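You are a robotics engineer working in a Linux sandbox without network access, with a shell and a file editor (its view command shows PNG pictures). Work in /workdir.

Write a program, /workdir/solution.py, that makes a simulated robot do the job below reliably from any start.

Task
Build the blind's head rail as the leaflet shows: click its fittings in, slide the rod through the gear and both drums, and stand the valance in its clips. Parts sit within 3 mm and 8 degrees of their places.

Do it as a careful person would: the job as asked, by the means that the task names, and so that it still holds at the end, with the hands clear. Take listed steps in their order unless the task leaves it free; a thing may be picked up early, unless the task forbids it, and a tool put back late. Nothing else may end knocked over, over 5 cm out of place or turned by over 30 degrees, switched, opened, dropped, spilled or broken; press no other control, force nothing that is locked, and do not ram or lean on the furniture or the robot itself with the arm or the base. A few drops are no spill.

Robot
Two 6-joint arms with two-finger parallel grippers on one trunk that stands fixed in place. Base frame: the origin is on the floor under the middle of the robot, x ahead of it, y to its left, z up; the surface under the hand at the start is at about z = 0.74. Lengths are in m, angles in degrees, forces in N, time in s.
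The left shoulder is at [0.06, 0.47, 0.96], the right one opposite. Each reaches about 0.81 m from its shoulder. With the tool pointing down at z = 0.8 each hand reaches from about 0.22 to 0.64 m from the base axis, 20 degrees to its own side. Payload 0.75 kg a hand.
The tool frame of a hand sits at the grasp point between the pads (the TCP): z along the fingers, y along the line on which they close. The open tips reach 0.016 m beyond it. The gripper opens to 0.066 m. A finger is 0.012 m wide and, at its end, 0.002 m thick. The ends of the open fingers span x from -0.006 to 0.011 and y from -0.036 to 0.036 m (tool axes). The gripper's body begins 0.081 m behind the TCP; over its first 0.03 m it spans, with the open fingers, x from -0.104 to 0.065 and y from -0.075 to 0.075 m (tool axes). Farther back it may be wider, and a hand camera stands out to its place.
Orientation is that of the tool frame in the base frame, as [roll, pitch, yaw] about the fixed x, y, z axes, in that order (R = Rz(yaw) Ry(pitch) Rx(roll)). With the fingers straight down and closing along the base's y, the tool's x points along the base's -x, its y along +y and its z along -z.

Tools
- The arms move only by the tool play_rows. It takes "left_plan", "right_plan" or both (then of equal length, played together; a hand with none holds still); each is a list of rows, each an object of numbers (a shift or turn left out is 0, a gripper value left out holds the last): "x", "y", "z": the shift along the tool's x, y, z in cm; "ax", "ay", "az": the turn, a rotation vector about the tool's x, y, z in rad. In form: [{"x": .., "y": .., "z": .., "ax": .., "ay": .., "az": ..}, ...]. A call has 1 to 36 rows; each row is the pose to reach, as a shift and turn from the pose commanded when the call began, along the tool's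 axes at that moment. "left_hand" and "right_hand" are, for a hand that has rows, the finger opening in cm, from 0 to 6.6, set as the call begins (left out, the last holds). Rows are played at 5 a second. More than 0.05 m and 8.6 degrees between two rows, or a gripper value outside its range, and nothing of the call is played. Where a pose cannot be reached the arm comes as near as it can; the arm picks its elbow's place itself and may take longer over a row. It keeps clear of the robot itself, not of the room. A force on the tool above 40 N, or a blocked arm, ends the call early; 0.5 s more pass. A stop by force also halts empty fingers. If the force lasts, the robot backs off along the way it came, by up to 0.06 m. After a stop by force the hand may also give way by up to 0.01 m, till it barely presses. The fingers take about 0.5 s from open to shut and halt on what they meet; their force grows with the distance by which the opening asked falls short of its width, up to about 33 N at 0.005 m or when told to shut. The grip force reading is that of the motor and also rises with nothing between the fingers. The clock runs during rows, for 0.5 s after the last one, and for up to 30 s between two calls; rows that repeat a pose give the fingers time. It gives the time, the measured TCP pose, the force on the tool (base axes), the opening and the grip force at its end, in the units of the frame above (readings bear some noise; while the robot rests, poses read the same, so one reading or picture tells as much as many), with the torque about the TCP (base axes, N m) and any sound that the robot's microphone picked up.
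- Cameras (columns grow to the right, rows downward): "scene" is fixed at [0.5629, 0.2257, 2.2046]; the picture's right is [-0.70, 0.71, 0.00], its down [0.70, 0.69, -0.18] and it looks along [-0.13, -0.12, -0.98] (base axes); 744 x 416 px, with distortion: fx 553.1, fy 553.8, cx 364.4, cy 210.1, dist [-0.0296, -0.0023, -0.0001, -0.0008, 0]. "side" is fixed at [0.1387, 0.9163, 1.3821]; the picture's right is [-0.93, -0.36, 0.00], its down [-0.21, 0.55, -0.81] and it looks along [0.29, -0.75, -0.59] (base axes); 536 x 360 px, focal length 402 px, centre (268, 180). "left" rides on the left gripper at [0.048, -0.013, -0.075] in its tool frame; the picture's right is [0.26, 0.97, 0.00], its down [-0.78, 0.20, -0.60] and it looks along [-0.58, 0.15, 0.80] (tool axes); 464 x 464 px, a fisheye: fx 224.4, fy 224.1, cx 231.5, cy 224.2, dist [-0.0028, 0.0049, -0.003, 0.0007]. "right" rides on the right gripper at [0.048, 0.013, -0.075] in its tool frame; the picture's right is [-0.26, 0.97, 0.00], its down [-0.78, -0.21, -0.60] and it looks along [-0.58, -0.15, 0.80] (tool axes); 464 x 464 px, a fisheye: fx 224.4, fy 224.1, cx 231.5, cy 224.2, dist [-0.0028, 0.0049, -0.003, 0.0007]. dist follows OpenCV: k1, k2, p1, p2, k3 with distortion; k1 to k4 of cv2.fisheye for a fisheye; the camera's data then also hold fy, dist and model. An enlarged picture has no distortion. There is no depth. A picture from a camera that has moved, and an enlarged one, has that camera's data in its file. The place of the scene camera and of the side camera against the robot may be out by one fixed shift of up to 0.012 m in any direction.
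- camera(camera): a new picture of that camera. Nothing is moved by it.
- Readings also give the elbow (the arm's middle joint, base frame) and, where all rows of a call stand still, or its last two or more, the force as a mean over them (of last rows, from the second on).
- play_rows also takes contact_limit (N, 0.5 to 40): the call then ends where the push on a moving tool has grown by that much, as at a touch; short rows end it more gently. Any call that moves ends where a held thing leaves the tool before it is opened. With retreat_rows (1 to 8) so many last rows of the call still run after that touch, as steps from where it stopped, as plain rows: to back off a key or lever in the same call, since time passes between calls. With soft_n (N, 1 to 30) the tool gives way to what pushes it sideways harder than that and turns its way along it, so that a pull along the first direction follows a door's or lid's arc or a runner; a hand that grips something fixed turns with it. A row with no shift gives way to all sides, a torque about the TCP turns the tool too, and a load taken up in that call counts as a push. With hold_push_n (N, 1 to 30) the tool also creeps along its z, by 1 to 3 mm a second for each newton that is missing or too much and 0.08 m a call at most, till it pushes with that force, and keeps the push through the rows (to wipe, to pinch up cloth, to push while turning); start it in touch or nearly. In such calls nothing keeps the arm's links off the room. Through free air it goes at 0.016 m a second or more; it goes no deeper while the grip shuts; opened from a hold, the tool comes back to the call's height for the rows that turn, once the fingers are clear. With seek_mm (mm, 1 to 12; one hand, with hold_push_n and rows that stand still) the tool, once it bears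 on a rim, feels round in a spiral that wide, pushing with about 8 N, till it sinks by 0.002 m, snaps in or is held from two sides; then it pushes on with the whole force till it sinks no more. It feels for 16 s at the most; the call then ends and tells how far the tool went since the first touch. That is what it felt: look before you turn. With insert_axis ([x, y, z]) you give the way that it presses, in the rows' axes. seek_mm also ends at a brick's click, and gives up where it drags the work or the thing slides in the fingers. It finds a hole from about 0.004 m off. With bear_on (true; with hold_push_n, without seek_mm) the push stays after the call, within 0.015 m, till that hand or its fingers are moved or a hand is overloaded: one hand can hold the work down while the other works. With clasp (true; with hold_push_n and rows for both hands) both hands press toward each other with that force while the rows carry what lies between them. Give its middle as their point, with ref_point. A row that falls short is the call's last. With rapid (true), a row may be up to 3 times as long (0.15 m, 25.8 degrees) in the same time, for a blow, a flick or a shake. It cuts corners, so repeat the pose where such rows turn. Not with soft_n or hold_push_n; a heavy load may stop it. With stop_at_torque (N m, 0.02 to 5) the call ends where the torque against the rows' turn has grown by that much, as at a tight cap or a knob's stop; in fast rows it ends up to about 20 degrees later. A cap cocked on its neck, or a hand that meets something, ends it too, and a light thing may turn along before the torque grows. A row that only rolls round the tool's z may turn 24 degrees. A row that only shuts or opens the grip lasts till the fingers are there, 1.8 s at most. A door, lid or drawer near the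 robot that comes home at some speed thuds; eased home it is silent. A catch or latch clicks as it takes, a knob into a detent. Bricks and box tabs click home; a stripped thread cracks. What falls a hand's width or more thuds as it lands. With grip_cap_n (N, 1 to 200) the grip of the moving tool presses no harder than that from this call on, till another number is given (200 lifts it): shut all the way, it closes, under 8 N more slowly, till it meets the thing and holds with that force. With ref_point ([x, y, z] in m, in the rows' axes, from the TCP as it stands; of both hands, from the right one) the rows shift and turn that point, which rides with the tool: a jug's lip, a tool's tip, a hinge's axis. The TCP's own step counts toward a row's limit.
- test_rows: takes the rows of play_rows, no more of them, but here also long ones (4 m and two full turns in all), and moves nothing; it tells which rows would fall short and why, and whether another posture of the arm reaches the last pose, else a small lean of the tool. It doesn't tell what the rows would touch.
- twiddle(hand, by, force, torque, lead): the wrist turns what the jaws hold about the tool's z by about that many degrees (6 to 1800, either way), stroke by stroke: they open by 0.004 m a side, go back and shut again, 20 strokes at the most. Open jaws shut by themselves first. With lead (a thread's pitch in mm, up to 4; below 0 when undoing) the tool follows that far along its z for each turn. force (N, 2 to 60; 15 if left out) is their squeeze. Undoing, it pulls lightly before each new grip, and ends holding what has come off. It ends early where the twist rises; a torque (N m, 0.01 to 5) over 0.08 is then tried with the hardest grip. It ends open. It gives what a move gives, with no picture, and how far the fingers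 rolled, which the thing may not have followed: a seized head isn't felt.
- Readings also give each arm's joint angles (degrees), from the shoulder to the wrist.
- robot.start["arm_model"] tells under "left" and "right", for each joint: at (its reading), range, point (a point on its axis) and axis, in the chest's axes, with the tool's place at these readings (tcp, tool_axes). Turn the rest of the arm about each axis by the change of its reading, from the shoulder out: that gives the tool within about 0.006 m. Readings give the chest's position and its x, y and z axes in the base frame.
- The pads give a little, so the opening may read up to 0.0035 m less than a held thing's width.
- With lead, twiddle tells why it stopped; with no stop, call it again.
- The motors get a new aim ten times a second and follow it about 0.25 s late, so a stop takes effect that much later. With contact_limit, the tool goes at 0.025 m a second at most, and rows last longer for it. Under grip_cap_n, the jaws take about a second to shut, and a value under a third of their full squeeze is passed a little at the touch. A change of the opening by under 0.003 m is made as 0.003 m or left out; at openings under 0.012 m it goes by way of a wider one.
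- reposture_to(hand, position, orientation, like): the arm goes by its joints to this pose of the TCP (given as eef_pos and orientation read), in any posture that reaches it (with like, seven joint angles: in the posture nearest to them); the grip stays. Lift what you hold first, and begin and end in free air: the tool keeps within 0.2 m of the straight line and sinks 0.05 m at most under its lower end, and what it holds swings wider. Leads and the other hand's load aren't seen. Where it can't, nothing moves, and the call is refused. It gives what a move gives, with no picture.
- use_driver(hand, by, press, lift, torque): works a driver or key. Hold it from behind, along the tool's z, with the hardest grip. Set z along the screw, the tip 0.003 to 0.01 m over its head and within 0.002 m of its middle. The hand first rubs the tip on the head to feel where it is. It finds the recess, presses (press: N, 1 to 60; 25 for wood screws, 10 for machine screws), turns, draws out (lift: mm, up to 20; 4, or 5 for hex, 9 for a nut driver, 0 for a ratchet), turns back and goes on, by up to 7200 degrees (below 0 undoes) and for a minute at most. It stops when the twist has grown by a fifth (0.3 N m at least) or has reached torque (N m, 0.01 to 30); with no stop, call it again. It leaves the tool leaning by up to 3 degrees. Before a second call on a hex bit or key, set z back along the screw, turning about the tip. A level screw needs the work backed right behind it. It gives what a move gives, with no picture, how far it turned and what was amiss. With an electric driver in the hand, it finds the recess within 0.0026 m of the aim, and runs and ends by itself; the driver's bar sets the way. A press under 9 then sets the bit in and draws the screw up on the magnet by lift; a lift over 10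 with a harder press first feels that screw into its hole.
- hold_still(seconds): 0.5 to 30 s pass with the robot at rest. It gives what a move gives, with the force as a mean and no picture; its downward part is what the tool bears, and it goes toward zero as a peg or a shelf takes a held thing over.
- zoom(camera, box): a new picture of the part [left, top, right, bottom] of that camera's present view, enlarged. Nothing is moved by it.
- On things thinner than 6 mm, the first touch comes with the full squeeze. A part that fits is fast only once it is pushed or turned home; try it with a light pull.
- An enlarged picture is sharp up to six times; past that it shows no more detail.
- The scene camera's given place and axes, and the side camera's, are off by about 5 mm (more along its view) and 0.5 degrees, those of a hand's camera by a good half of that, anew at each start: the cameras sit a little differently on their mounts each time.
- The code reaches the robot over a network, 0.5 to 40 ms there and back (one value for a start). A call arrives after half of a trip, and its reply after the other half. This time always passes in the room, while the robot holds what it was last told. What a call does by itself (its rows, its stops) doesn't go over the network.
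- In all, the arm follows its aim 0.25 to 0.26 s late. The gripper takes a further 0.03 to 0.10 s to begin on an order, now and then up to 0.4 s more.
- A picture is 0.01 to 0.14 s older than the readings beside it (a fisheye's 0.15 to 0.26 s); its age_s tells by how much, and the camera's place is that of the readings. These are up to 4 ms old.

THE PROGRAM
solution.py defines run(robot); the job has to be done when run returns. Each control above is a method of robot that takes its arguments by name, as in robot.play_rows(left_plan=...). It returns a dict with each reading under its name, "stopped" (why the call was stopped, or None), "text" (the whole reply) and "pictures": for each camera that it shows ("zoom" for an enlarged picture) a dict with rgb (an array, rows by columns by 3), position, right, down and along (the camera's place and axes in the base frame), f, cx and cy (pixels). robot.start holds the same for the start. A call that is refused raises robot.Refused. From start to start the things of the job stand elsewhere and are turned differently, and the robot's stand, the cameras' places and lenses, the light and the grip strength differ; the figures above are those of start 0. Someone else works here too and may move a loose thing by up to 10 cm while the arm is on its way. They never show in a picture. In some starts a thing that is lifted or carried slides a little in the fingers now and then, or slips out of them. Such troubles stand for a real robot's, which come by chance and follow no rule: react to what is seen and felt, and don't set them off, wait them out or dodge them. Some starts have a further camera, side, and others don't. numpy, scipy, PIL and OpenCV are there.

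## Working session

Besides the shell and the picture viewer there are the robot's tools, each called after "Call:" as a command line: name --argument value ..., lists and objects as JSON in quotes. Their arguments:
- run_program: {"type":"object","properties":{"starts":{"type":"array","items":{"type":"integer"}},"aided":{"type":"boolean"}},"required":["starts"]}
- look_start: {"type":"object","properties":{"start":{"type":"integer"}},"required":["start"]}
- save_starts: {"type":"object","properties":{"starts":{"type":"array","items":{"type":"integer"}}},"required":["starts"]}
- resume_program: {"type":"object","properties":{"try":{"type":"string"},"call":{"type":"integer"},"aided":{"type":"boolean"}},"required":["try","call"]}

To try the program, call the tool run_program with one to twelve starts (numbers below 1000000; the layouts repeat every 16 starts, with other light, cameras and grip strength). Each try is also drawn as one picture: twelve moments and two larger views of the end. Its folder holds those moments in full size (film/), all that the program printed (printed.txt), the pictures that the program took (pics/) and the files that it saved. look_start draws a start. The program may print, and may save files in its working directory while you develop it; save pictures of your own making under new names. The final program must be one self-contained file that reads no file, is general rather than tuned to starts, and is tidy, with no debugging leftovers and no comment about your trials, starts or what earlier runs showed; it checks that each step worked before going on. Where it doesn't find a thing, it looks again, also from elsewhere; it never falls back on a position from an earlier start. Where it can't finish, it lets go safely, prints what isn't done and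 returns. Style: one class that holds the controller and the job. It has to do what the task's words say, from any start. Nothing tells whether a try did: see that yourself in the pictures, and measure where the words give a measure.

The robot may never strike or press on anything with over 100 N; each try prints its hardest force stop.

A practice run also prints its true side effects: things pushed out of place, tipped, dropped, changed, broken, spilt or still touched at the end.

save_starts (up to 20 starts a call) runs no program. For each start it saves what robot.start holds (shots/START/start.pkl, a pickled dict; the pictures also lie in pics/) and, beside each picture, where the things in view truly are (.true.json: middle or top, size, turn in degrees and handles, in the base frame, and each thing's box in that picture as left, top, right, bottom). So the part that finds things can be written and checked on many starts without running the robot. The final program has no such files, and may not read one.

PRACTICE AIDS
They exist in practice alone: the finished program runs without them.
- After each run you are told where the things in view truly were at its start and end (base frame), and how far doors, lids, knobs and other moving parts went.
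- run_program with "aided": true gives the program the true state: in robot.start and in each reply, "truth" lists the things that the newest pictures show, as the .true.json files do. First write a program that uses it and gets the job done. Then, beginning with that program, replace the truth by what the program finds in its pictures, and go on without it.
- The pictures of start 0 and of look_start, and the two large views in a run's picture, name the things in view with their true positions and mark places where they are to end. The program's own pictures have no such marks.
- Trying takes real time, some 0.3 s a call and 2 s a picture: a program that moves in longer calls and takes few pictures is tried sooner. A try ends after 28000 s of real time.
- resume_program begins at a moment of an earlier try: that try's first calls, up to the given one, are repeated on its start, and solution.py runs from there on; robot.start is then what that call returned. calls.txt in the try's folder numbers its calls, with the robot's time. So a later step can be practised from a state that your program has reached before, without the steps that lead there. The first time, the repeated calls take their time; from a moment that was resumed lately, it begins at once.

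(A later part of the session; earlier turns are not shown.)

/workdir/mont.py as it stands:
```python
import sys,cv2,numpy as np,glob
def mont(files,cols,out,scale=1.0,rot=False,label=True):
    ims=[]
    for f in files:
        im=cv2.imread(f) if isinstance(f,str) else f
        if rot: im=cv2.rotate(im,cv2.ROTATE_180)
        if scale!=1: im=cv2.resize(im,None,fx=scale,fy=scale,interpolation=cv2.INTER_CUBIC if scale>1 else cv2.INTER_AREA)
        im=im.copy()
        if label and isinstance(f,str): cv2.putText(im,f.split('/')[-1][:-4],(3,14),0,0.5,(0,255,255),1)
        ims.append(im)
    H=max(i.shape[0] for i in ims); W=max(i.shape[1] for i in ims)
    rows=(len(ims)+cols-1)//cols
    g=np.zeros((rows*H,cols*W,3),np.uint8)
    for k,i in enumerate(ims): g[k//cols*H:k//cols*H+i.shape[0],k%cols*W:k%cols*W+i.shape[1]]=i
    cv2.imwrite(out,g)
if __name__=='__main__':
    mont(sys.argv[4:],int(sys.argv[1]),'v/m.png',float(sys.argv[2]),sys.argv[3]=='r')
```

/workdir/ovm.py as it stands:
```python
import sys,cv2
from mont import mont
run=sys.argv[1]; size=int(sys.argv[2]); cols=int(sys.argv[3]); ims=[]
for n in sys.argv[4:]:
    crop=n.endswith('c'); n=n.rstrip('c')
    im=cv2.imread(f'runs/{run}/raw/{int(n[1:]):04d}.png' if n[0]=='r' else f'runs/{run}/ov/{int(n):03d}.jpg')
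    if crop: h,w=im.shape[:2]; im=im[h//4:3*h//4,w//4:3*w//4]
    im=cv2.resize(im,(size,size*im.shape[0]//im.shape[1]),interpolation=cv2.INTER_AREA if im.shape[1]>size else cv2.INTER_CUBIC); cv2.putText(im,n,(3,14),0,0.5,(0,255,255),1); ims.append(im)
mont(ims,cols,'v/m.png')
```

Call:
run_program --starts '[73,75,76,77,78,83]' --aided true

```text
start 73: the program ran to its end; ended at 509 s after 251 calls; force stops 0; side effects: none; picture: runs/032_start73/film.png
truly, at the start (base frame, m): head rail middle [0.42, 0.11, 0.761], turned -90.0 degrees; ladder drum middle [0.217, 0.189, 0.753], turned -3.0 degrees; ladder drum middle [0.347, 0.081, 0.753], turned 128.0 degrees; tilt rod middle [0.497, 0.158, 0.759], turned -89.0 degrees; valance middle [0.54, 0.158, 0.772], turned -89.0 degrees; tilt gear middle [0.276, 0.386, 0.753], turned 0.0 degrees; cord lock middle [0.302, -0.23, 0.756], turned -47.0 degrees; drum cradle middle [0.389, 0.41, 0.757], turned 128.0 degrees; drum cover middle [0.31, -0.02, 0.75], turned 84.0 degrees; end plate middle [0.456, -0.314, 0.745], turned 157.0 degrees; drum cradle middle [0.572, 0.424, 0.757], turned -93.0 degrees; drum cover middle [0.438, -0.202, 0.75], turned -175.0 degrees; end plate middle [0.499, -0.135, 0.745], turned 8.0 degrees; valance clip middle [0.316, 0.28, 0.752], turned -15.0 degrees; valance clip middle [0.217, -0.025, 0.748], turned 172.0 degrees; valance clip middle [0.332, -0.113, 0.748], turned -150.0 degrees
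truly, at the end (base frame, m): head rail middle [0.423, 0.113, 0.761], turned -90.0 degrees; ladder drum middle [0.217, 0.189, 0.753], turned -3.0 degrees; ladder drum middle [0.347, 0.081, 0.753], turned 128.0 degrees; tilt rod middle [0.495, 0.158, 0.759], turned -90.0 degrees; valance middle [0.388, 0.112, 0.772], turned -90.0 degrees; tilt gear middle [0.276, 0.386, 0.753], turned 0.0 degrees; cord lock middle [0.231, -0.265, 0.756], turned -52.0 degrees; drum cradle middle [0.389, 0.41, 0.757], turned 128.0 degrees; drum cover middle [0.31, -0.02, 0.75], turned 84.0 degrees; end plate middle [0.456, -0.314, 0.745], turned 157.0 degrees; drum cradle middle [0.572, 0.424, 0.757], turned -93.0 degrees; drum cover middle [0.438, -0.202, 0.75], turned -175.0 degrees; end plate middle [0.499, -0.135, 0.745], turned 8.0 degrees; valance clip middle [0.391, 0.112, 0.763], turned -89.0 degrees; valance clip middle [0.392, -0.026, 0.763], turned -89.0 degrees; valance clip middle [0.39, 0.25, 0.763], turned -90.0 degrees
While fitting the valance: the valance is not in its place.

start 75: the program ran to its end; ended at 682 s after 325 calls; force stops 0; side effects: none; picture: runs/032_start75/film.png
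truly, at the start (base frame, m): head rail middle [0.52, 0.06, 0.761], turned -90.0 degrees; ladder drum middle [0.44, 0.339, 0.753], turned 110.0 degrees; ladder drum middle [0.446, 0.086, 0.753], turned 101.0 degrees; tilt rod middle [0.593, 0.115, 0.759], turned -90.0 degrees; valance middle [0.636, 0.115, 0.772], turned -90.0 degrees; tilt gear middle [0.496, 0.436, 0.753], turned -78.0 degrees; cord lock middle [0.464, -0.285, 0.756], turned 4.0 degrees; drum cradle middle [0.376, 0.33, 0.757], turned 99.0 degrees; drum cover middle [0.321, -0.085, 0.75], turned 2.0 degrees; end plate middle [0.304, 0.097, 0.745], turned 103.0 degrees; drum cradle middle [0.405, 0.557, 0.757], turned -79.0 degrees; drum cover middle [0.416, -0.109, 0.75], turned 84.0 degrees; end plate middle [0.389, -0.261, 0.745], turned -139.0 degrees; valance clip middle [0.389, -0.162, 0.748], turned -96.0 degrees; valance clip middle [0.451, 0.255, 0.748], turned 149.0 degrees; valance clip middle [0.309, 0.03, 0.748], turned -144.0 degrees
truly, at the end (base frame, m): head rail middle [0.52, 0.042, 0.761], turned -90.0 degrees; ladder drum middle [0.44, 0.339, 0.753], turned 110.0 degrees; ladder drum middle [0.446, 0.086, 0.753], turned 101.0 degrees; tilt rod middle [0.593, 0.115, 0.759], turned -90.0 degrees; valance middle [0.485, 0.043, 0.772], turned -90.0 degrees; tilt gear middle [0.496, 0.436, 0.753], turned -78.0 degrees; cord lock middle [0.464, -0.285, 0.756], turned 4.0 degrees; drum cradle middle [0.376, 0.33, 0.757], turned 99.0 degrees; drum cover middle [0.321, -0.085, 0.75], turned 2.0 degrees; end plate middle [0.304, 0.097, 0.745], turned 103.0 degrees; drum cradle middle [0.405, 0.557, 0.757], turned -79.0 degrees; drum cover middle [0.416, -0.109, 0.75], turned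 84.0 degrees; end plate middle [0.389, -0.261, 0.745], turned -139.0 degrees; valance clip middle [0.488, 0.18, 0.763], turned -90.0 degrees; valance clip middle [0.488, -0.096, 0.764], turned -90.0 degrees; valance clip middle [0.488, 0.042, 0.763], turned -90.0 degrees
While fitting the valance: the valance is not in its place.
While fitting the valance: the left arm was stopped: stopped in row 6 (left hand): the held thing left the tool; the commanded pose is now the measured one.

start 76: the program ran to its end; ended at 551 s after 272 calls; force stops 0; side effects: none; picture: runs/032_start76/film.png
truly, at the start (base frame, m): head rail middle [0.47, 0.16, 0.761], turned -90.0 degrees; ladder drum middle [0.265, 0.219, 0.753], turned 76.0 degrees; ladder drum middle [0.343, 0.387, 0.757], turned 104.0 degrees; tilt rod middle [0.554, 0.206, 0.759], turned -80.0 degrees; valance middle [0.597, 0.214, 0.772], turned -80.0 degrees; tilt gear middle [0.374, 0.496, 0.753], turned 97.0 degrees; cord lock middle [0.303, 0.018, 0.756], turned -82.0 degrees; drum cradle middle [0.442, 0.577, 0.757], turned 76.0 degrees; drum cover middle [0.38, -0.04, 0.75], turned 94.0 degrees; end plate middle [0.554, -0.086, 0.745], turned -126.0 degrees; drum cradle middle [0.458, 0.491, 0.757], turned 120.0 degrees; drum cover middle [0.521, -0.165, 0.75], turned -74.0 degrees; end plate middle [0.39, -0.142, 0.745], turned -131.0 degrees; valance clip middle [0.469, 0.423, 0.748], turned -113.0 degrees; valance clip middle [0.379, 0.075, 0.748], turned -107.0 degrees; valance clip middle [0.302, -0.152, 0.748], turned -74.0 degrees
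truly, at the end (base frame, m): head rail middle [0.458, 0.154, 0.761], turned -90.0 degrees; ladder drum middle [0.265, 0.219, 0.753], turned 76.0 degrees; ladder drum middle [0.342, 0.387, 0.757], turned 103.0 degrees; tilt rod middle [0.554, 0.206, 0.759], turned -80.0 degrees; valance middle [0.423, 0.154, 0.772], turned -90.0 degrees; tilt gear middle [0.374, 0.496, 0.753], turned 97.0 degrees; cord lock middle [0.303, 0.018, 0.756], turned -82.0 degrees; drum cradle middle [0.442, 0.577, 0.757], turned 76.0 degrees; drum cover middle [0.38, -0.04, 0.75], turned 94.0 degrees; end plate middle [0.554, -0.086, 0.745], turned -126.0 degrees; drum cradle middle [0.512, 0.452, 0.757], turned 121.0 degrees; drum cover middle [0.521, -0.165, 0.75], turned -74.0 degrees; end plate middle [0.39, -0.142, 0.745], turned -131.0 degrees; valance clip middle [0.425, 0.291, 0.763], turned -89.0 degrees; valance clip middle [0.426, 0.154, 0.763], turned -90.0 degrees; valance clip middle [0.427, 0.015, 0.763], turned -88.0 degrees
While fitting the valance: the valance is not in its place.

start 77: the program ran to its end; ended at 497 s after 240 calls; force stops 0; side effects: none; picture: runs/032_start77/film.png
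truly, at the start (base frame, m): head rail middle [0.481, 0.202, 0.761], turned -90.0 degrees; ladder drum middle [0.48, 0.46, 0.753], turned 168.0 degrees; ladder drum middle [0.358, -0.089, 0.753], turned -74.0 degrees; tilt rod middle [0.549, 0.157, 0.759], turned -91.0 degrees; valance middle [0.592, 0.156, 0.772], turned -91.0 degrees; tilt gear middle [0.373, 0.591, 0.753], turned -147.0 degrees; cord lock middle [0.468, -0.114, 0.756], turned 127.0 degrees; drum cradle middle [0.368, 0.45, 0.757], turned -37.0 degrees; drum cover middle [0.412, -0.218, 0.75], turned -33.0 degrees; end plate middle [0.294, -0.161, 0.745], turned 156.0 degrees; drum cradle middle [0.554, 0.439, 0.757], turned -94.0 degrees; drum cover middle [0.258, 0.321, 0.75], turned -9.0 degrees; end plate middle [0.266, -0.01, 0.745], turned -99.0 degrees; valance clip middle [0.416, 0.32, 0.748], turned -155.0 degrees; valance clip middle [0.374, 0.152, 0.752], turned -4.0 degrees; valance clip middle [0.338, 0.013, 0.748], turned -51.0 degrees
truly, at the end (base frame, m): head rail middle [0.482, 0.203, 0.761], turned -90.0 degrees; ladder drum middle [0.48, 0.46, 0.753], turned 168.0 degrees; ladder drum middle [0.358, -0.089, 0.753], turned -74.0 degrees; tilt rod middle [0.546, 0.157, 0.759], turned -91.0 degrees; valance middle [0.447, 0.202, 0.772], turned -90.0 degrees; tilt gear middle [0.373, 0.591, 0.753], turned -147.0 degrees; cord lock middle [0.468, -0.114, 0.756], turned 127.0 degrees; drum cradle middle [0.368, 0.45, 0.757], turned -37.0 degrees; drum cover middle [0.412, -0.218, 0.75], turned -33.0 degrees; end plate middle [0.294, -0.161, 0.745], turned 156.0 degrees; drum cradle middle [0.554, 0.439, 0.757], turned -94.0 degrees; drum cover middle [0.258, 0.321, 0.75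], turned -9.0 degrees; end plate middle [0.266, -0.01, 0.745], turned -99.0 degrees; valance clip middle [0.449, 0.34, 0.763], turned -89.0 degrees; valance clip middle [0.45, 0.064, 0.763], turned -88.0 degrees; valance clip middle [0.449, 0.203, 0.763], turned -90.0 degrees
While fitting the valance: the valance is not in its place.

start 78: the program ran to its end; ended at 554 s after 273 calls; force stops 0; side effects: none; picture: runs/032_start78/film.png
truly, at the start (base frame, m): head rail middle [0.42, 0.11, 0.761], turned -90.0 degrees; ladder drum middle [0.516, 0.386, 0.753], turned 114.0 degrees; ladder drum middle [0.215, 0.399, 0.753], turned -115.0 degrees; tilt rod middle [0.501, 0.128, 0.759], turned -96.0 degrees; valance middle [0.544, 0.123, 0.772], turned -96.0 degrees; tilt gear middle [0.297, 0.513, 0.753], turned 85.0 degrees; cord lock middle [0.583, -0.172, 0.756], turned -78.0 degrees; drum cradle middle [0.285, 0.424, 0.757], turned -67.0 degrees; drum cover middle [0.436, -0.269, 0.75], turned -78.0 degrees; end plate middle [0.505, -0.324, 0.745], turned -153.0 degrees; drum cradle middle [0.391, 0.378, 0.757], turned 19.0 degrees; drum cover middle [0.293, -0.307, 0.75], turned -166.0 degrees; end plate middle [0.283, -0.199, 0.745], turned -172.0 degrees; valance clip middle [0.214, 0.3, 0.748], turned -133.0 degrees; valance clip middle [0.359, 0.089, 0.748], turned -64.0 degrees; valance clip middle [0.31, -0.136, 0.748], turned 65.0 degrees
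truly, at the end (base frame, m): head rail middle [0.423, 0.111, 0.761], turned -90.0 degrees; ladder drum middle [0.516, 0.386, 0.753], turned 114.0 degrees; ladder drum middle [0.215, 0.399, 0.753], turned -115.0 degrees; tilt rod middle [0.5, 0.128, 0.759], turned -96.0 degrees; valance middle [0.387, 0.11, 0.772], turned -90.0 degrees; tilt gear middle [0.297, 0.513, 0.753], turned 85.0 degrees; cord lock middle [0.583, -0.172, 0.756], turned -78.0 degrees; drum cradle middle [0.285, 0.424, 0.757], turned -67.0 degrees; drum cover middle [0.436, -0.269, 0.75], turned -78.0 degrees; end plate middle [0.505, -0.324, 0.745], turned -153.0 degrees; drum cradle middle [0.391, 0.378, 0.757], turned 19.0 degrees; drum cover middle [0.293, -0.307, 0.75], turned -166.0 degrees; end plate middle [0.283, -0.199, 0.745], turned -172.0 degrees; valance clip middle [0.39, -0.027, 0.763], turned -90.0 degrees; valance clip middle [0.391, 0.249, 0.763], turned -90.0 degrees; valance clip middle [0.39, 0.111, 0.763], turned -90.0 degrees
While fitting the valance: the valance is not in its place.
While fitting the valance: the valance is not in its place.

start 83: the program ran to its end; ended at 483 s after 223 calls; force stops 0; side effects: none; picture: runs/032_start83/film.png
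truly, at the start (base frame, m): head rail middle [0.42, 0.06, 0.761], turned -90.0 degrees; ladder drum middle [0.214, 0.336, 0.753], turned 1.0 degrees; ladder drum middle [0.228, 0.199, 0.753], turned -100.0 degrees; tilt rod middle [0.478, 0.06, 0.759], turned -90.0 degrees; valance middle [0.521, 0.061, 0.772], turned -90.0 degrees; tilt gear middle [0.523, 0.439, 0.753], turned -3.0 degrees; cord lock middle [0.328, -0.071, 0.756], turned -21.0 degrees; drum cradle middle [0.404, 0.565, 0.757], turned 120.0 degrees; drum cover middle [0.407, -0.23, 0.75], turned -102.0 degrees; end plate middle [0.583, -0.171, 0.745], turned 156.0 degrees; drum cradle middle [0.282, 0.356, 0.757], turned -151.0 degrees; drum cover middle [0.208, -0.12, 0.75], turned 170.0 degrees; end plate middle [0.263, -0.229, 0.745], turned -150.0 degrees; valance clip middle [0.245, 0.057, 0.753], turned -163.0 degrees; valance clip middle [0.33, -0.148, 0.748], turned 40.0 degrees; valance clip middle [0.348, 0.158, 0.748], turned -57.0 degrees
truly, at the end (base frame, m): head rail middle [0.421, 0.062, 0.761], turned -90.0 degrees; ladder drum middle [0.214, 0.336, 0.753], turned 1.0 degrees; ladder drum middle [0.228, 0.199, 0.753], turned -100.0 degrees; tilt rod middle [0.477, 0.06, 0.759], turned -90.0 degrees; valance middle [0.386, 0.062, 0.772], turned -90.0 degrees; tilt gear middle [0.523, 0.439, 0.753], turned -3.0 degrees; cord lock middle [0.328, -0.071, 0.756], turned -21.0 degrees; drum cradle middle [0.404, 0.565, 0.757], turned 120.0 degrees; drum cover middle [0.407, -0.23, 0.75], turned -102.0 degrees; end plate middle [0.583, -0.171, 0.745], turned 156.0 degrees; drum cradle middle [0.282, 0.356, 0.757], turned -151.0 degrees; drum cover middle [0.208, -0.12, 0.75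], turned 170.0 degrees; end plate middle [0.263, -0.229, 0.745], turned -150.0 degrees; valance clip middle [0.388, -0.076, 0.763], turned -89.0 degrees; valance clip middle [0.389, 0.062, 0.763], turned -89.0 degrees; valance clip middle [0.39, 0.2, 0.763], turned -90.0 degrees
While fitting the valance: the valance is not in its place.
```

```bash
cd /workdir; grep -H -E "END|TRUTH|INJECT|TROUBLE|SURVEY|NOTE" runs/032_start*/log.txt | cut -c6-160 | grep -v " c2 SURVEY"; grep -B12 -A30 "left the tool" runs/032_start75/log.txt | cut -c1-150 | head -70
```

```text
032_start73/log.txt: 180.8 c70 SURVEY
032_start73/log.txt: 191.6 c81   NOTE lock [ 294.4 -229.4  755.8] -> [ 222.9 -264.3  755.8] up [-0.  0.  1.] f0.64 c0.64 m6.6
032_start73/log.txt: 433.0 c203 INJECTED -9
032_start73/log.txt: 438.9 c206 END True [-9.5  0.2 -0.1  0.3  0.  -0. ] sd [0.7 0.3 0.3]
032_start73/log.txt: 438.9 c207 TRUTH end [ -8. -36.  11.] belief [ -9.5 -35.7   5.6]
032_start73/log.txt: 438.9 c207 TROUBLE the valance is not in its place
032_start73/log.txt: 442.0 c209 SURVEY
032_start73/log.txt: 500.5 c248 END True [ 0.3  0.2  0.   0.2 -0.1 -0. ] sd [0.7 0.3 0.3]
032_start73/log.txt: 500.5 c249 TRUTH end [  1. -35.  11.] belief [  0.3 -35.    5.7]
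032_start75/log.txt: 487.4 c220 INJECTED 4
032_start75/log.txt: 492.7 c223 END True [ 3.2  0.3 -0.1  0.2  0.  -0.1] sd [0.7 0.3 0.3]
032_start75/log.txt: 492.7 c224 TRUTH end [  3. -36.  11.] belief [  3.2 -35.5   5.8]
032_start75/log.txt: 492.7 c224 TROUBLE the valance is not in its place
032_start75/log.txt: 495.6 c226 SURVEY
032_start75/log.txt: 531.8 c248 TROUBLE the left arm was stopped: stopped in row 6 (left hand): the held thing left the tool; the commanded pose is now the
032_start75/log.txt: 534.4 c250 SURVEY
032_start75/log.txt: 625.8 c295   NOTE vala [477.8  37.2 815.7] -> [479.   38.3 766. ] up [0. 0. 1.] f0.69 c0.40 m9.3
032_start75/log.txt: 673.0 c322 END True [-0.5  0.3  0.1  0.1 -0.  -0.1] sd [0.7 0.3 0.3]
032_start75/log.txt: 673.0 c323 TRUTH end [ -1. -35.  11.] belief [ -0.5 -34.3   5.8]
032_start76/log.txt: 167.4 c64 SURVEY
032_start76/log.txt: 173.5 c75   NOTE crad [458.  492.1 757.3] -> [512.7 453.5 757.3] up [ 0. -0.  1.] f0.60 c0.74 m6.3
032_start76/log.txt: 478.1 c226 INJECTED 9
032_start76/log.txt: 484.0 c229 END True [ 9.5  0.2 -0.1  0.2 -0.  -0. ] sd [0.7 0.3 0.3]
032_start76/log.txt: 484.0 c230 TRUTH end [  9.4 -36.2  11. ] belief [  9.5 -35.7   5.6]
032_start76/log.txt: 484.0 c230 TROUBLE the valance is not in its place
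032_start76/log.txt: 486.9 c232 SURVEY
032_start76/log.txt: 543.2 c270 END True [-0.3  0.1  0.1  0.1  0.   0. ] sd [0.7 0.3 0.3]
032_start76/log.txt: 543.2 c271 TRUTH end [ -0. -35.  11.] belief [ -0.4 -35.6   5.6]
032_start77/log.txt: 426.9 c195 INJECTED 9
032_start77/log.txt: 432.2 c198 END True [ 8.8  0.2 -0.2  0.2 -0.  -0. ] sd [0.7 0.3 0.3]
032_start77/log.txt: 432.2 c199 TRUTH end [  9. -35.  11.] belief [  8.8 -35.6   5.7]
032_start77/log.txt: 432.2 c199 TROUBLE the valance is not in its place
032_start77/log.txt: 435.2 c201 SURVEY
032_start77/log.txt: 442.5 c212   NOTE rail [477.3 201.3 761.4] -> [469.4 199.8 761.2] up [-0. -0.  1.] f0.47 c0.77 m6.6
032_start77/log.txt: 489.4 c238 END True [ 0.2 -0.2  0.2  0.1  0.   0.1] sd [0.7 0.3 0.3]
032_start77/log.txt: 489.4 c239 TRUTH end [  1. -35.  11.] belief [  0.2 -34.6   5.8]
032_start78/log.txt: 416.8 c186 INJECTED -9
032_start78/log.txt: 422.7 c189 END False [-7.7  0.  -0.1  0.1 -0.1  0. ] sd [0.7 0.3 0.3]
032_start78/log.txt: 422.7 c190 TRUTH end [ -8. -35.  11.] belief [ -7.8 -35.6   5.6]
032_start78/log.txt: 422.7 c190 TROUBLE the valance is not in its place
032_start78/log.txt: 425.6 c192 SURVEY
032_start78/log.txt: 434.3 c203   NOTE vala [385.9 120.4 771.6] -> [386.7 118.9 766. ] up [-0.  0.  1.] f0.82 c0.67 m14.7
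032_start78/log.txt: 483.1 c228 END True [-2.2  0.  -0.1  0.1 -0.1 -0. ] sd [0.7 0.3 0.3]
032_start78/log.txt: 483.1 c229 TRUTH end [ -2. -35.  11.] belief [ -2.3 -35.7   5.6]
032_start78/log.txt: 483.1 c229 TROUBLE the valance is not in its place
032_start78/log.txt: 486.0 c231 SURVEY
032_start78/log.txt: 545.1 c270 END True [ 1.2  0.1 -0.   0.  -0.  -0. ] sd [0.7 0.3 0.3]
032_start78/log.txt: 545.1 c271 TRUTH end [  1. -36.  11.] belief [  1.2 -34.4   5.6]
032_start83/log.txt: 406.3 c177 INJECTED -9
032_start83/log.txt: 412.2 c180 END True [-8.8  0.2 -0.1  0.2 -0.  -0. ] sd [0.7 0.3 0.3]
032_start83/log.txt: 412.2 c181 TRUTH end [ -8. -35.  11.] belief [ -8.8 -35.3   5.7]
032_start83/log.txt: 412.2 c181 TROUBLE the valance is not in its place
032_start83/log.txt: 415.2 c183 SURVEY
032_start83/log.txt: 473.8 c220 END True [-0.8  0.2 -0.1  0.3 -0.  -0. ] sd [0.7 0.3 0.3]
032_start83/log.txt: 473.8 c221 TRUTH end [ -0. -35.  11.] belief [ -0.8 -35.4   5.7]
 487.4 c220 INJECTED 4
 492.7 c222   look49 rail46[-0.6 -0.5  0.5] vala86[-0.4 -0.5  0.5] rest64 rod63 gear49
 492.7 c223 END True [ 3.2  0.3 -0.1  0.2  0.  -0.1] sd [0.7 0.3 0.3]
 492.7 c224 TRUTH end [  3. -36.  11.] belief [  3.2 -35.5   5.8]
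 492.7 c224   offset [ 3.3 -0.4  0.1] [-0.3  0.1 -0. ]
 492.7 c224 TROUBLE the valance is not in its place
 495.6 c226 SURVEY
 504.2 c237   lost []
 504.2 c237 PICK vala left w6 o22 tw0 legs1 cost0.6 [479.1  34.7 772. ] z [-0.1 -2.6 -9.7]
 520.5 c240   look50 vala93[ 0.1  0.2 -0.6] rail75[ 0.2  0.1 -0.6] boar57 rest65
 527.6 c245   sink 4 [ 0.8 -0.7 16.3] -> [-0.5  0.7 -0.8  0.2 -0.  -0. ] 0.74
 528.9 c246   fingers 0.0 -> 5.2
 531.1 c247 STOP stopped in row 6 (left hand): the held thing left the tool; the commanded pose is now the measured one
 531.8 c248 TROUBLE the left arm was stopped: stopped in row 6 (left hand): the held thing left the tool; the commanded pose is now the measured one
 534.4 c250 SURVEY
 543.9 c261   lost ['vala']
 543.9 c261 INSPECT vala [460.  50. 740.]
 561.2 c264   look51 rail36[-0.3  0.1  0.1] boar67[-0.4  0.3  0.5] rest44
 561.2 c266   -> False
 561.2 c266 INSPECT vala [620.  50. 740.]
 563.9 c268   look52 rail45[-0.1 -0.9  0.4] boar57[ 0.1 -1.1  0.3] rest53
 563.9 c270   -> False
 563.9 c270 INSPECT vala [ 460. -125.  740.]
 583.1 c275   look53 rail36[-1.1 -0.2 -0.4] boar65[-1.1 -0.2 -0.2] rest56
 583.1 c277   -> False
 583.1 c277 INSPECT vala [300.  50. 740.]
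 603.8 c282   look54 rail44[-1.1 -1.  -2.2] boar58[-1.1 -1.2 -1.9] rest53
 603.8 c284   -> False
 603.8 c284 INSPECT vala [460. 225. 740.]
 607.4 c286   look55 rail38[0.7 2.  1.1] boar64[0.6 1.9 0.9] rest62
 607.4 c288   -> False
 607.4 c288 INSPECT vala [ 620. -125.  740.]
 625.8 c293   look56 rail67[ 0.2  0.5 -0.4] lock59[ 0.8  0.5 -0.6] cove75
 625.8 c295   NOTE vala [477.8  37.2 815.7] -> [479.   38.3 766. ] up [0. 0. 1.] f0.69 c0.40 m9.3
 625.8 c296   look57 vala96[-0.3 -0.   0.5] rail72[-0.2 -0.1  0.5] boar75 cove70
 625.8 c296   -> True
 625.8 c296 PICK vala left w6 o22 tw0 legs1 cost1.2 [478.9  38.2 766. ] z [ 0.  -2.6 -9.7]
 644.9 c301   look58 vala78[ 1.  -0.1  2.4] rail62[ 0.3 -0.1  2.4] boar71 rest56
 648.4 c303   sink 1 [-0.1 -0.8 18.2] -> [ 0.6  0.2 -2.3  0.1 -0.2 -0.1] 0.74
 651.0 c305   SOUND heard: pop, pop, pop
 651.0 c305   fingers 0.0 -> 5.2
 654.1 c306   SOUND heard: snap, snap
 654.1 c307   look59 vala75[0.1 0.  1. ]
 654.1 c307   in hand [ 0.   0.5 -2.3  0.6  0.2 -0.1]
```

```bash
cd /workdir && grep -A26 "654.1 c307   in hand" runs/032_start75/log.txt | cut -c1-150; for f in runs/02[4-7]*/log.txt runs/030*/log.txt runs/031*/log.txt runs/032*/log.txt; do s=$(grep SOUND $f | grep -o snap | wc -l); p=$(grep SOUND $f | grep -o pop | wc -l); d=$(grep -c DONE $f); echo -n "${f:5:11} $s-$p $d; "; done; echo; grep -H "SOUND.*pop" runs/02[4-7]*/log.txt runs/03*/log.txt | cut -c6-100
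```

```text
 654.1 c307   in hand [ 0.   0.5 -2.3  0.6  0.2 -0.1]
 654.1 c307 INSERT vala on rail release21 z [ 0.1 -2.6 -9.7]
 656.0 c309   look60 rail62[ 1.7 -0.2  0. ] vala70[0.2 0.1 0.3] boar59 rest60 rod69
 658.1 c311   look61 vala71[0.1 0.1 0.1] rail62[-0.   0.1 -0.1] boar68 rest55 rod40
 661.3 c313   sink 2 [-0.7  0.3  8.5] -> [-1.2  1.5 -1.9  0.5 -0.2  0.1] 0.74
 661.3 c313   offset [-1.6 -4.2 29.9] [0.2 0.5 0.1]
 662.8 c315   look62 vala73[0.  0.1 0.1] rail62[-1.   0.6 -0.4] boar71 rest56 drum54
 665.7 c316   sink 1 [-0.1  1.5 20.6] -> [ 0.2  1.6 -0.5  0.4  0.   0. ] 0.65
 665.7 c316   offset [-1.7  0.7 -1.7] [-0.   0.4  0. ]
 667.4 c317   fingers 21.2 -> 21.2
 669.3 c319   look63 rail57[-0.3  0.  -0.2] vala81[ 0.1  0.  -0.2] boar73 rest61 rod66
 669.3 c319   seated True [ -0.  -34.6   5.7] [ 0.2  0.  -0.2]
 673.0 c321   look64 rail49[ 0.4  0.3 -0.6] vala85[ 0.7  0.5 -0.5] rest64 rod66 gear49
 673.0 c322 END True [-0.5  0.3  0.1  0.1 -0.  -0.1] sd [0.7 0.3 0.3]
 673.0 c323 TRUTH end [ -1. -35.  11.] belief [ -0.5 -34.3   5.8]
 673.0 c323   offset [-0.5  0.6  0.1] [ 0.4 -0.  -0.3]
 673.0 c323 CHECKPOINT s14 rail [514.7  37.8 740.2]
 682.0 c325 DONE
 682.0 c325 real 973.9352841377258 cpu 58.305780938
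024_start48 4-0 0; 024_start49 11-1 1; 024_start50 7-0 0; 024_start51 6-0 0; 024_start52 6-0 0; 024_start53 11-0 1; 024_start54 6-0 0; 024_start55 5-0 0; 024_start56 11-0 1; 024_start57 6-0 0; 024_start58 6-0 0; 024_start59 6-0 0; 025_start51 0-1 0; 026_start51 2-0 1; 027_start60 11-0 1; 027_start61 11-0 1; 027_start62 11-0 1; 027_start63 0-0 0; 027_start64 7-0 0; 027_start65 11-0 1; 027_start66 11-0 1; 027_start67 7-0 0; 027_start68 12-1 1; 027_start69 6-0 0; 027_start70 10-0 0; 027_start71 11-0 1; 030_start72 11-0 1; 030_start73 11-0 1; 030_start74 11-0 1; 030_start75 11-0 1; 030_start76 11-0 1; 030_start77 11-0 1; 030_start78 12-1 1; 030_start79 6-0 0; 030_start80 11-0 1; 030_start81 11-0 1; 030_start82 11-0 1; 030_start83 11-0 1; 031_start73 3-0 1; 031_start75 3-0 1; 031_start76 3-0 1; 031_start77 3-0 1; 031_start78 0-0 0; 031_start80 3-0 1; 031_start82 3-0 0; 031_start83 3-0 1; 032_start73 3-0 1; 032_start75 5-3 1; 032_start76 3-0 1; 032_start77 3-0 1; 032_start78 3-0 1; 032_start83 3-0 1; 
024_start49/log.txt: 943.3 c442   SOUND heard: pop
025_start51/log.txt: 719.4 c327   SOUND heard: pop
027_start68/log.txt:1416.2 c703   SOUND heard: pop
030_start78/log.txt:1178.2 c553   SOUND heard: pop
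032_start75/log.txt: 651.0 c305   SOUND heard: pop, pop, pop
```

```bash
cd /workdir && for r in 024_start49 027_start68 030_start78; do echo == $r; grep -B9 -A9 -m1 "SOUND.*pop" runs/$r/log.txt | cut -c1-140; done; python3 ovm.py 032_start75 464 3 57 58 59 63 64 r322
```

```text
== 024_start49
 910.3 c423 INSERT plat on rail release16 z [ 1.  -0.  -9.9]
 920.9 c426   look93 rail62[ 0.1 -0.5  0.3] plat55[ 0.  0. -0.] rest64 vala94 cove52
 923.3 c428   look94 plat62[ 0.2 -0.   0.1] rail83[-0.3  0.7 -0.4] rest65 gear36 crad56
 929.4 c432   sink 4 [ 1.1 -0.8 14.1] -> [-0.7 -0.   0.1 -0.1 -0.   0.2] 0.65
 929.4 c432   offset [ 0.  -0.7 31.1] [ 0.  -0.1  0.2]
 931.1 c434   look95 plat51[-0. -0.  0.] rail70[ 2.1 -0.9  1.2] rest56 gear32 crad58
 935.3 c436   sink 2 [ 0.7 -0.3 22.4] -> [ 6.7 -3.8 21.8 -0.6 -1.8 -0.1] 0.65
 935.3 c436   offset [ 3.7  6.6 20.8] [ 1.8 -0.6 -0.1]
 936.8 c438   look96 plat51[-0.1  0.   0.3] rail70[ 2.9 -2.8 -0.6] rest62 gear29 crad51
 943.3 c442   SOUND heard: pop
 943.3 c442   sink 4 [ 0.5 -1.5 22.8] -> [ 6.2 -3.4 22.5 -0.4 -2.   0.1] 0.65
 943.3 c442   offset [ 3.2  6.2 21.5] [ 2.  -0.3  0.1]
 944.8 c443   SOUND heard: snap
 944.8 c444   look97 plat52[-0.1 -0.   0.1] rail67[ 3.4 -2.7 -0.3] rest58 gear29 crad45
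 949.1 c446   sink 2 [ 0.6  0.2 23.3] -> [ 7.6 -4.2 22.6 -0.8 -2.3  0.2] 0.65
 949.1 c446   offset [ 5.1  7.6 21.6] [ 2.3 -0.7  0.2]
 951.2 c447   fingers 15.7 -> 15.8
 953.1 c449   SHIFT rail  [ 3.5 -4.  -0.   0.   0.1 -1.2]
 953.1 c449   look98 plat21[ 0.2 -0.3  0.6] rail52[ 0.3 -0.3  0.8] rest55 gear39 cove61
== 027_start68
1397.7 c689   look146 rail74[ 0.2 -0.1 -0.8] clip51[ 0.   0.1 -0.1] boar66 rest66 vala92
1400.3 c691   look147 clip73[-0.   0.2 -0.2] rail93[0.4 0.1 0. ] cove55 boar74 crad62
1405.5 c695   sink 4 [-1.9 -2.1  6.3] -> [-1.3 -1.6 -2.7 -0.2  0.2  0.2] 0.86
1405.5 c695   offset [ 1.7 -3.3 29.4] [-0.2 -0.2  0.2]
1407.2 c697   look148 clip68[-0.   0.  -0.1] rail91[ 0.6 -0.8 -1. ] cove51 boar81 crad63
1413.2 c701   sink 4 [-1.3  0.1 17.2] -> [-0.3  0.4  3.   0.1 -0.3  0.1] 0.89
1413.2 c701   offset [-0.4 -0.2  2. ] [0.3 0.1 0.1]
1415.1 c702   SOUND heard: snap
1415.1 c702   bear 22 [-0.5 -0.9 -1.5 -0.1 -0.6  0.5]
1416.2 c703   SOUND heard: pop
1418.2 c704   SOUND heard: snap
1418.2 c704   bear 30 [ 0.4 -0.9 -2.7 -0.1 -1.4  0.7]
1420.6 c706   fingers 24.5 -> 24.5
1422.7 c708   look149 clip79[-1.7 -0.3 -0.5] rail88[-0.7 -0.7 -0.6] cove59 boar81 rest55
1422.7 c708   seated True [138.6 -29.5   1.6] [-0.3 -0.   2.1]
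1422.7 c708 CHECKPOINT s13 rail [513.7 192.7 740.1]
1422.7 c708 PICK vala left w6 o22 tw0 legs1 cost1.6 [631.  172.2 772.1] z [ 0.2 -5.  -8.7]
1439.9 c712   look150 vala93[-0.7 -0.2 -1.5] rail74[-1.   0.2 -1. ] rest57 boar79
1443.4 c714   sink 1 [-0.9  0.3 14.9] -> [-0.7  0.1  4.9  0.3 -0.1 -0. ] 0.87
== 030_start78
1161.7 c540   look111 rail67[ 0.4 -0.1 -1.1] plat75[-0.  -0.1 -0.1] rest75 lock59 cove64
1163.9 c542   look112 plat76[ 0.  0. -0.] rail50[-0.2  0.2  0.1] lock65
1169.2 c546   sink 4 [ 1.  -0.7  9. ] -> [ 0.4 -0.8  2.3  0.1  0.2  0.3] 0.54
1169.2 c546   offset [ 0.8  0.4 33.2] [-0.2  0.2  0.3]
1170.9 c548   look113 plat72[0. 0. 0.] rail64[ 0.5 -0.2  0. ] lock63
1175.4 c551   sink 3 [ 0.5  0.3 11.6] -> [ 0.  -0.2  2.   0.2  0.1  0.1] 0.51
1175.4 c551   offset [0.3 0.  1. ] [-0.1  0.2  0.1]
1177.3 c552   SOUND heard: snap
1177.3 c552   bear 22 [-0.  -0.3 -1.5  0.1 -0.1  0. ]
1178.2 c553   SOUND heard: pop
1180.1 c554   SOUND heard: snap
1180.1 c554   bear 30 [ 0.5 -0.1 -0.1  0.3 -0.3 -0.1]
1182.5 c556   fingers 25.9 -> 25.8
1185.2 c558   look114 plat76[-0.9 -1.1 -2.5] rail61[-1.  -1.6 -1. ] lock66 crad52 cove70
1185.2 c558   seated True [212.5   0.3   1. ] [-0.7 -0.4  0.3]
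1185.2 c558 CHECKPOINT s10 rail [420.6 110.3 740.2]
1185.2 c558 PICK clip right w9 o25 tw0 legs2 cost4.0 [ 310.8 -134.1  747.9] z [-4.4  2.5 -8.7]
1191.7 c560   look115 clip75[-0.4  0.8  0.2]
1199.0 c565   sink 4 [-1.5 -0.7 17. ] -> [ 1.6  0.3  1.7  0.2 -0.6  0. ] 0.68
```

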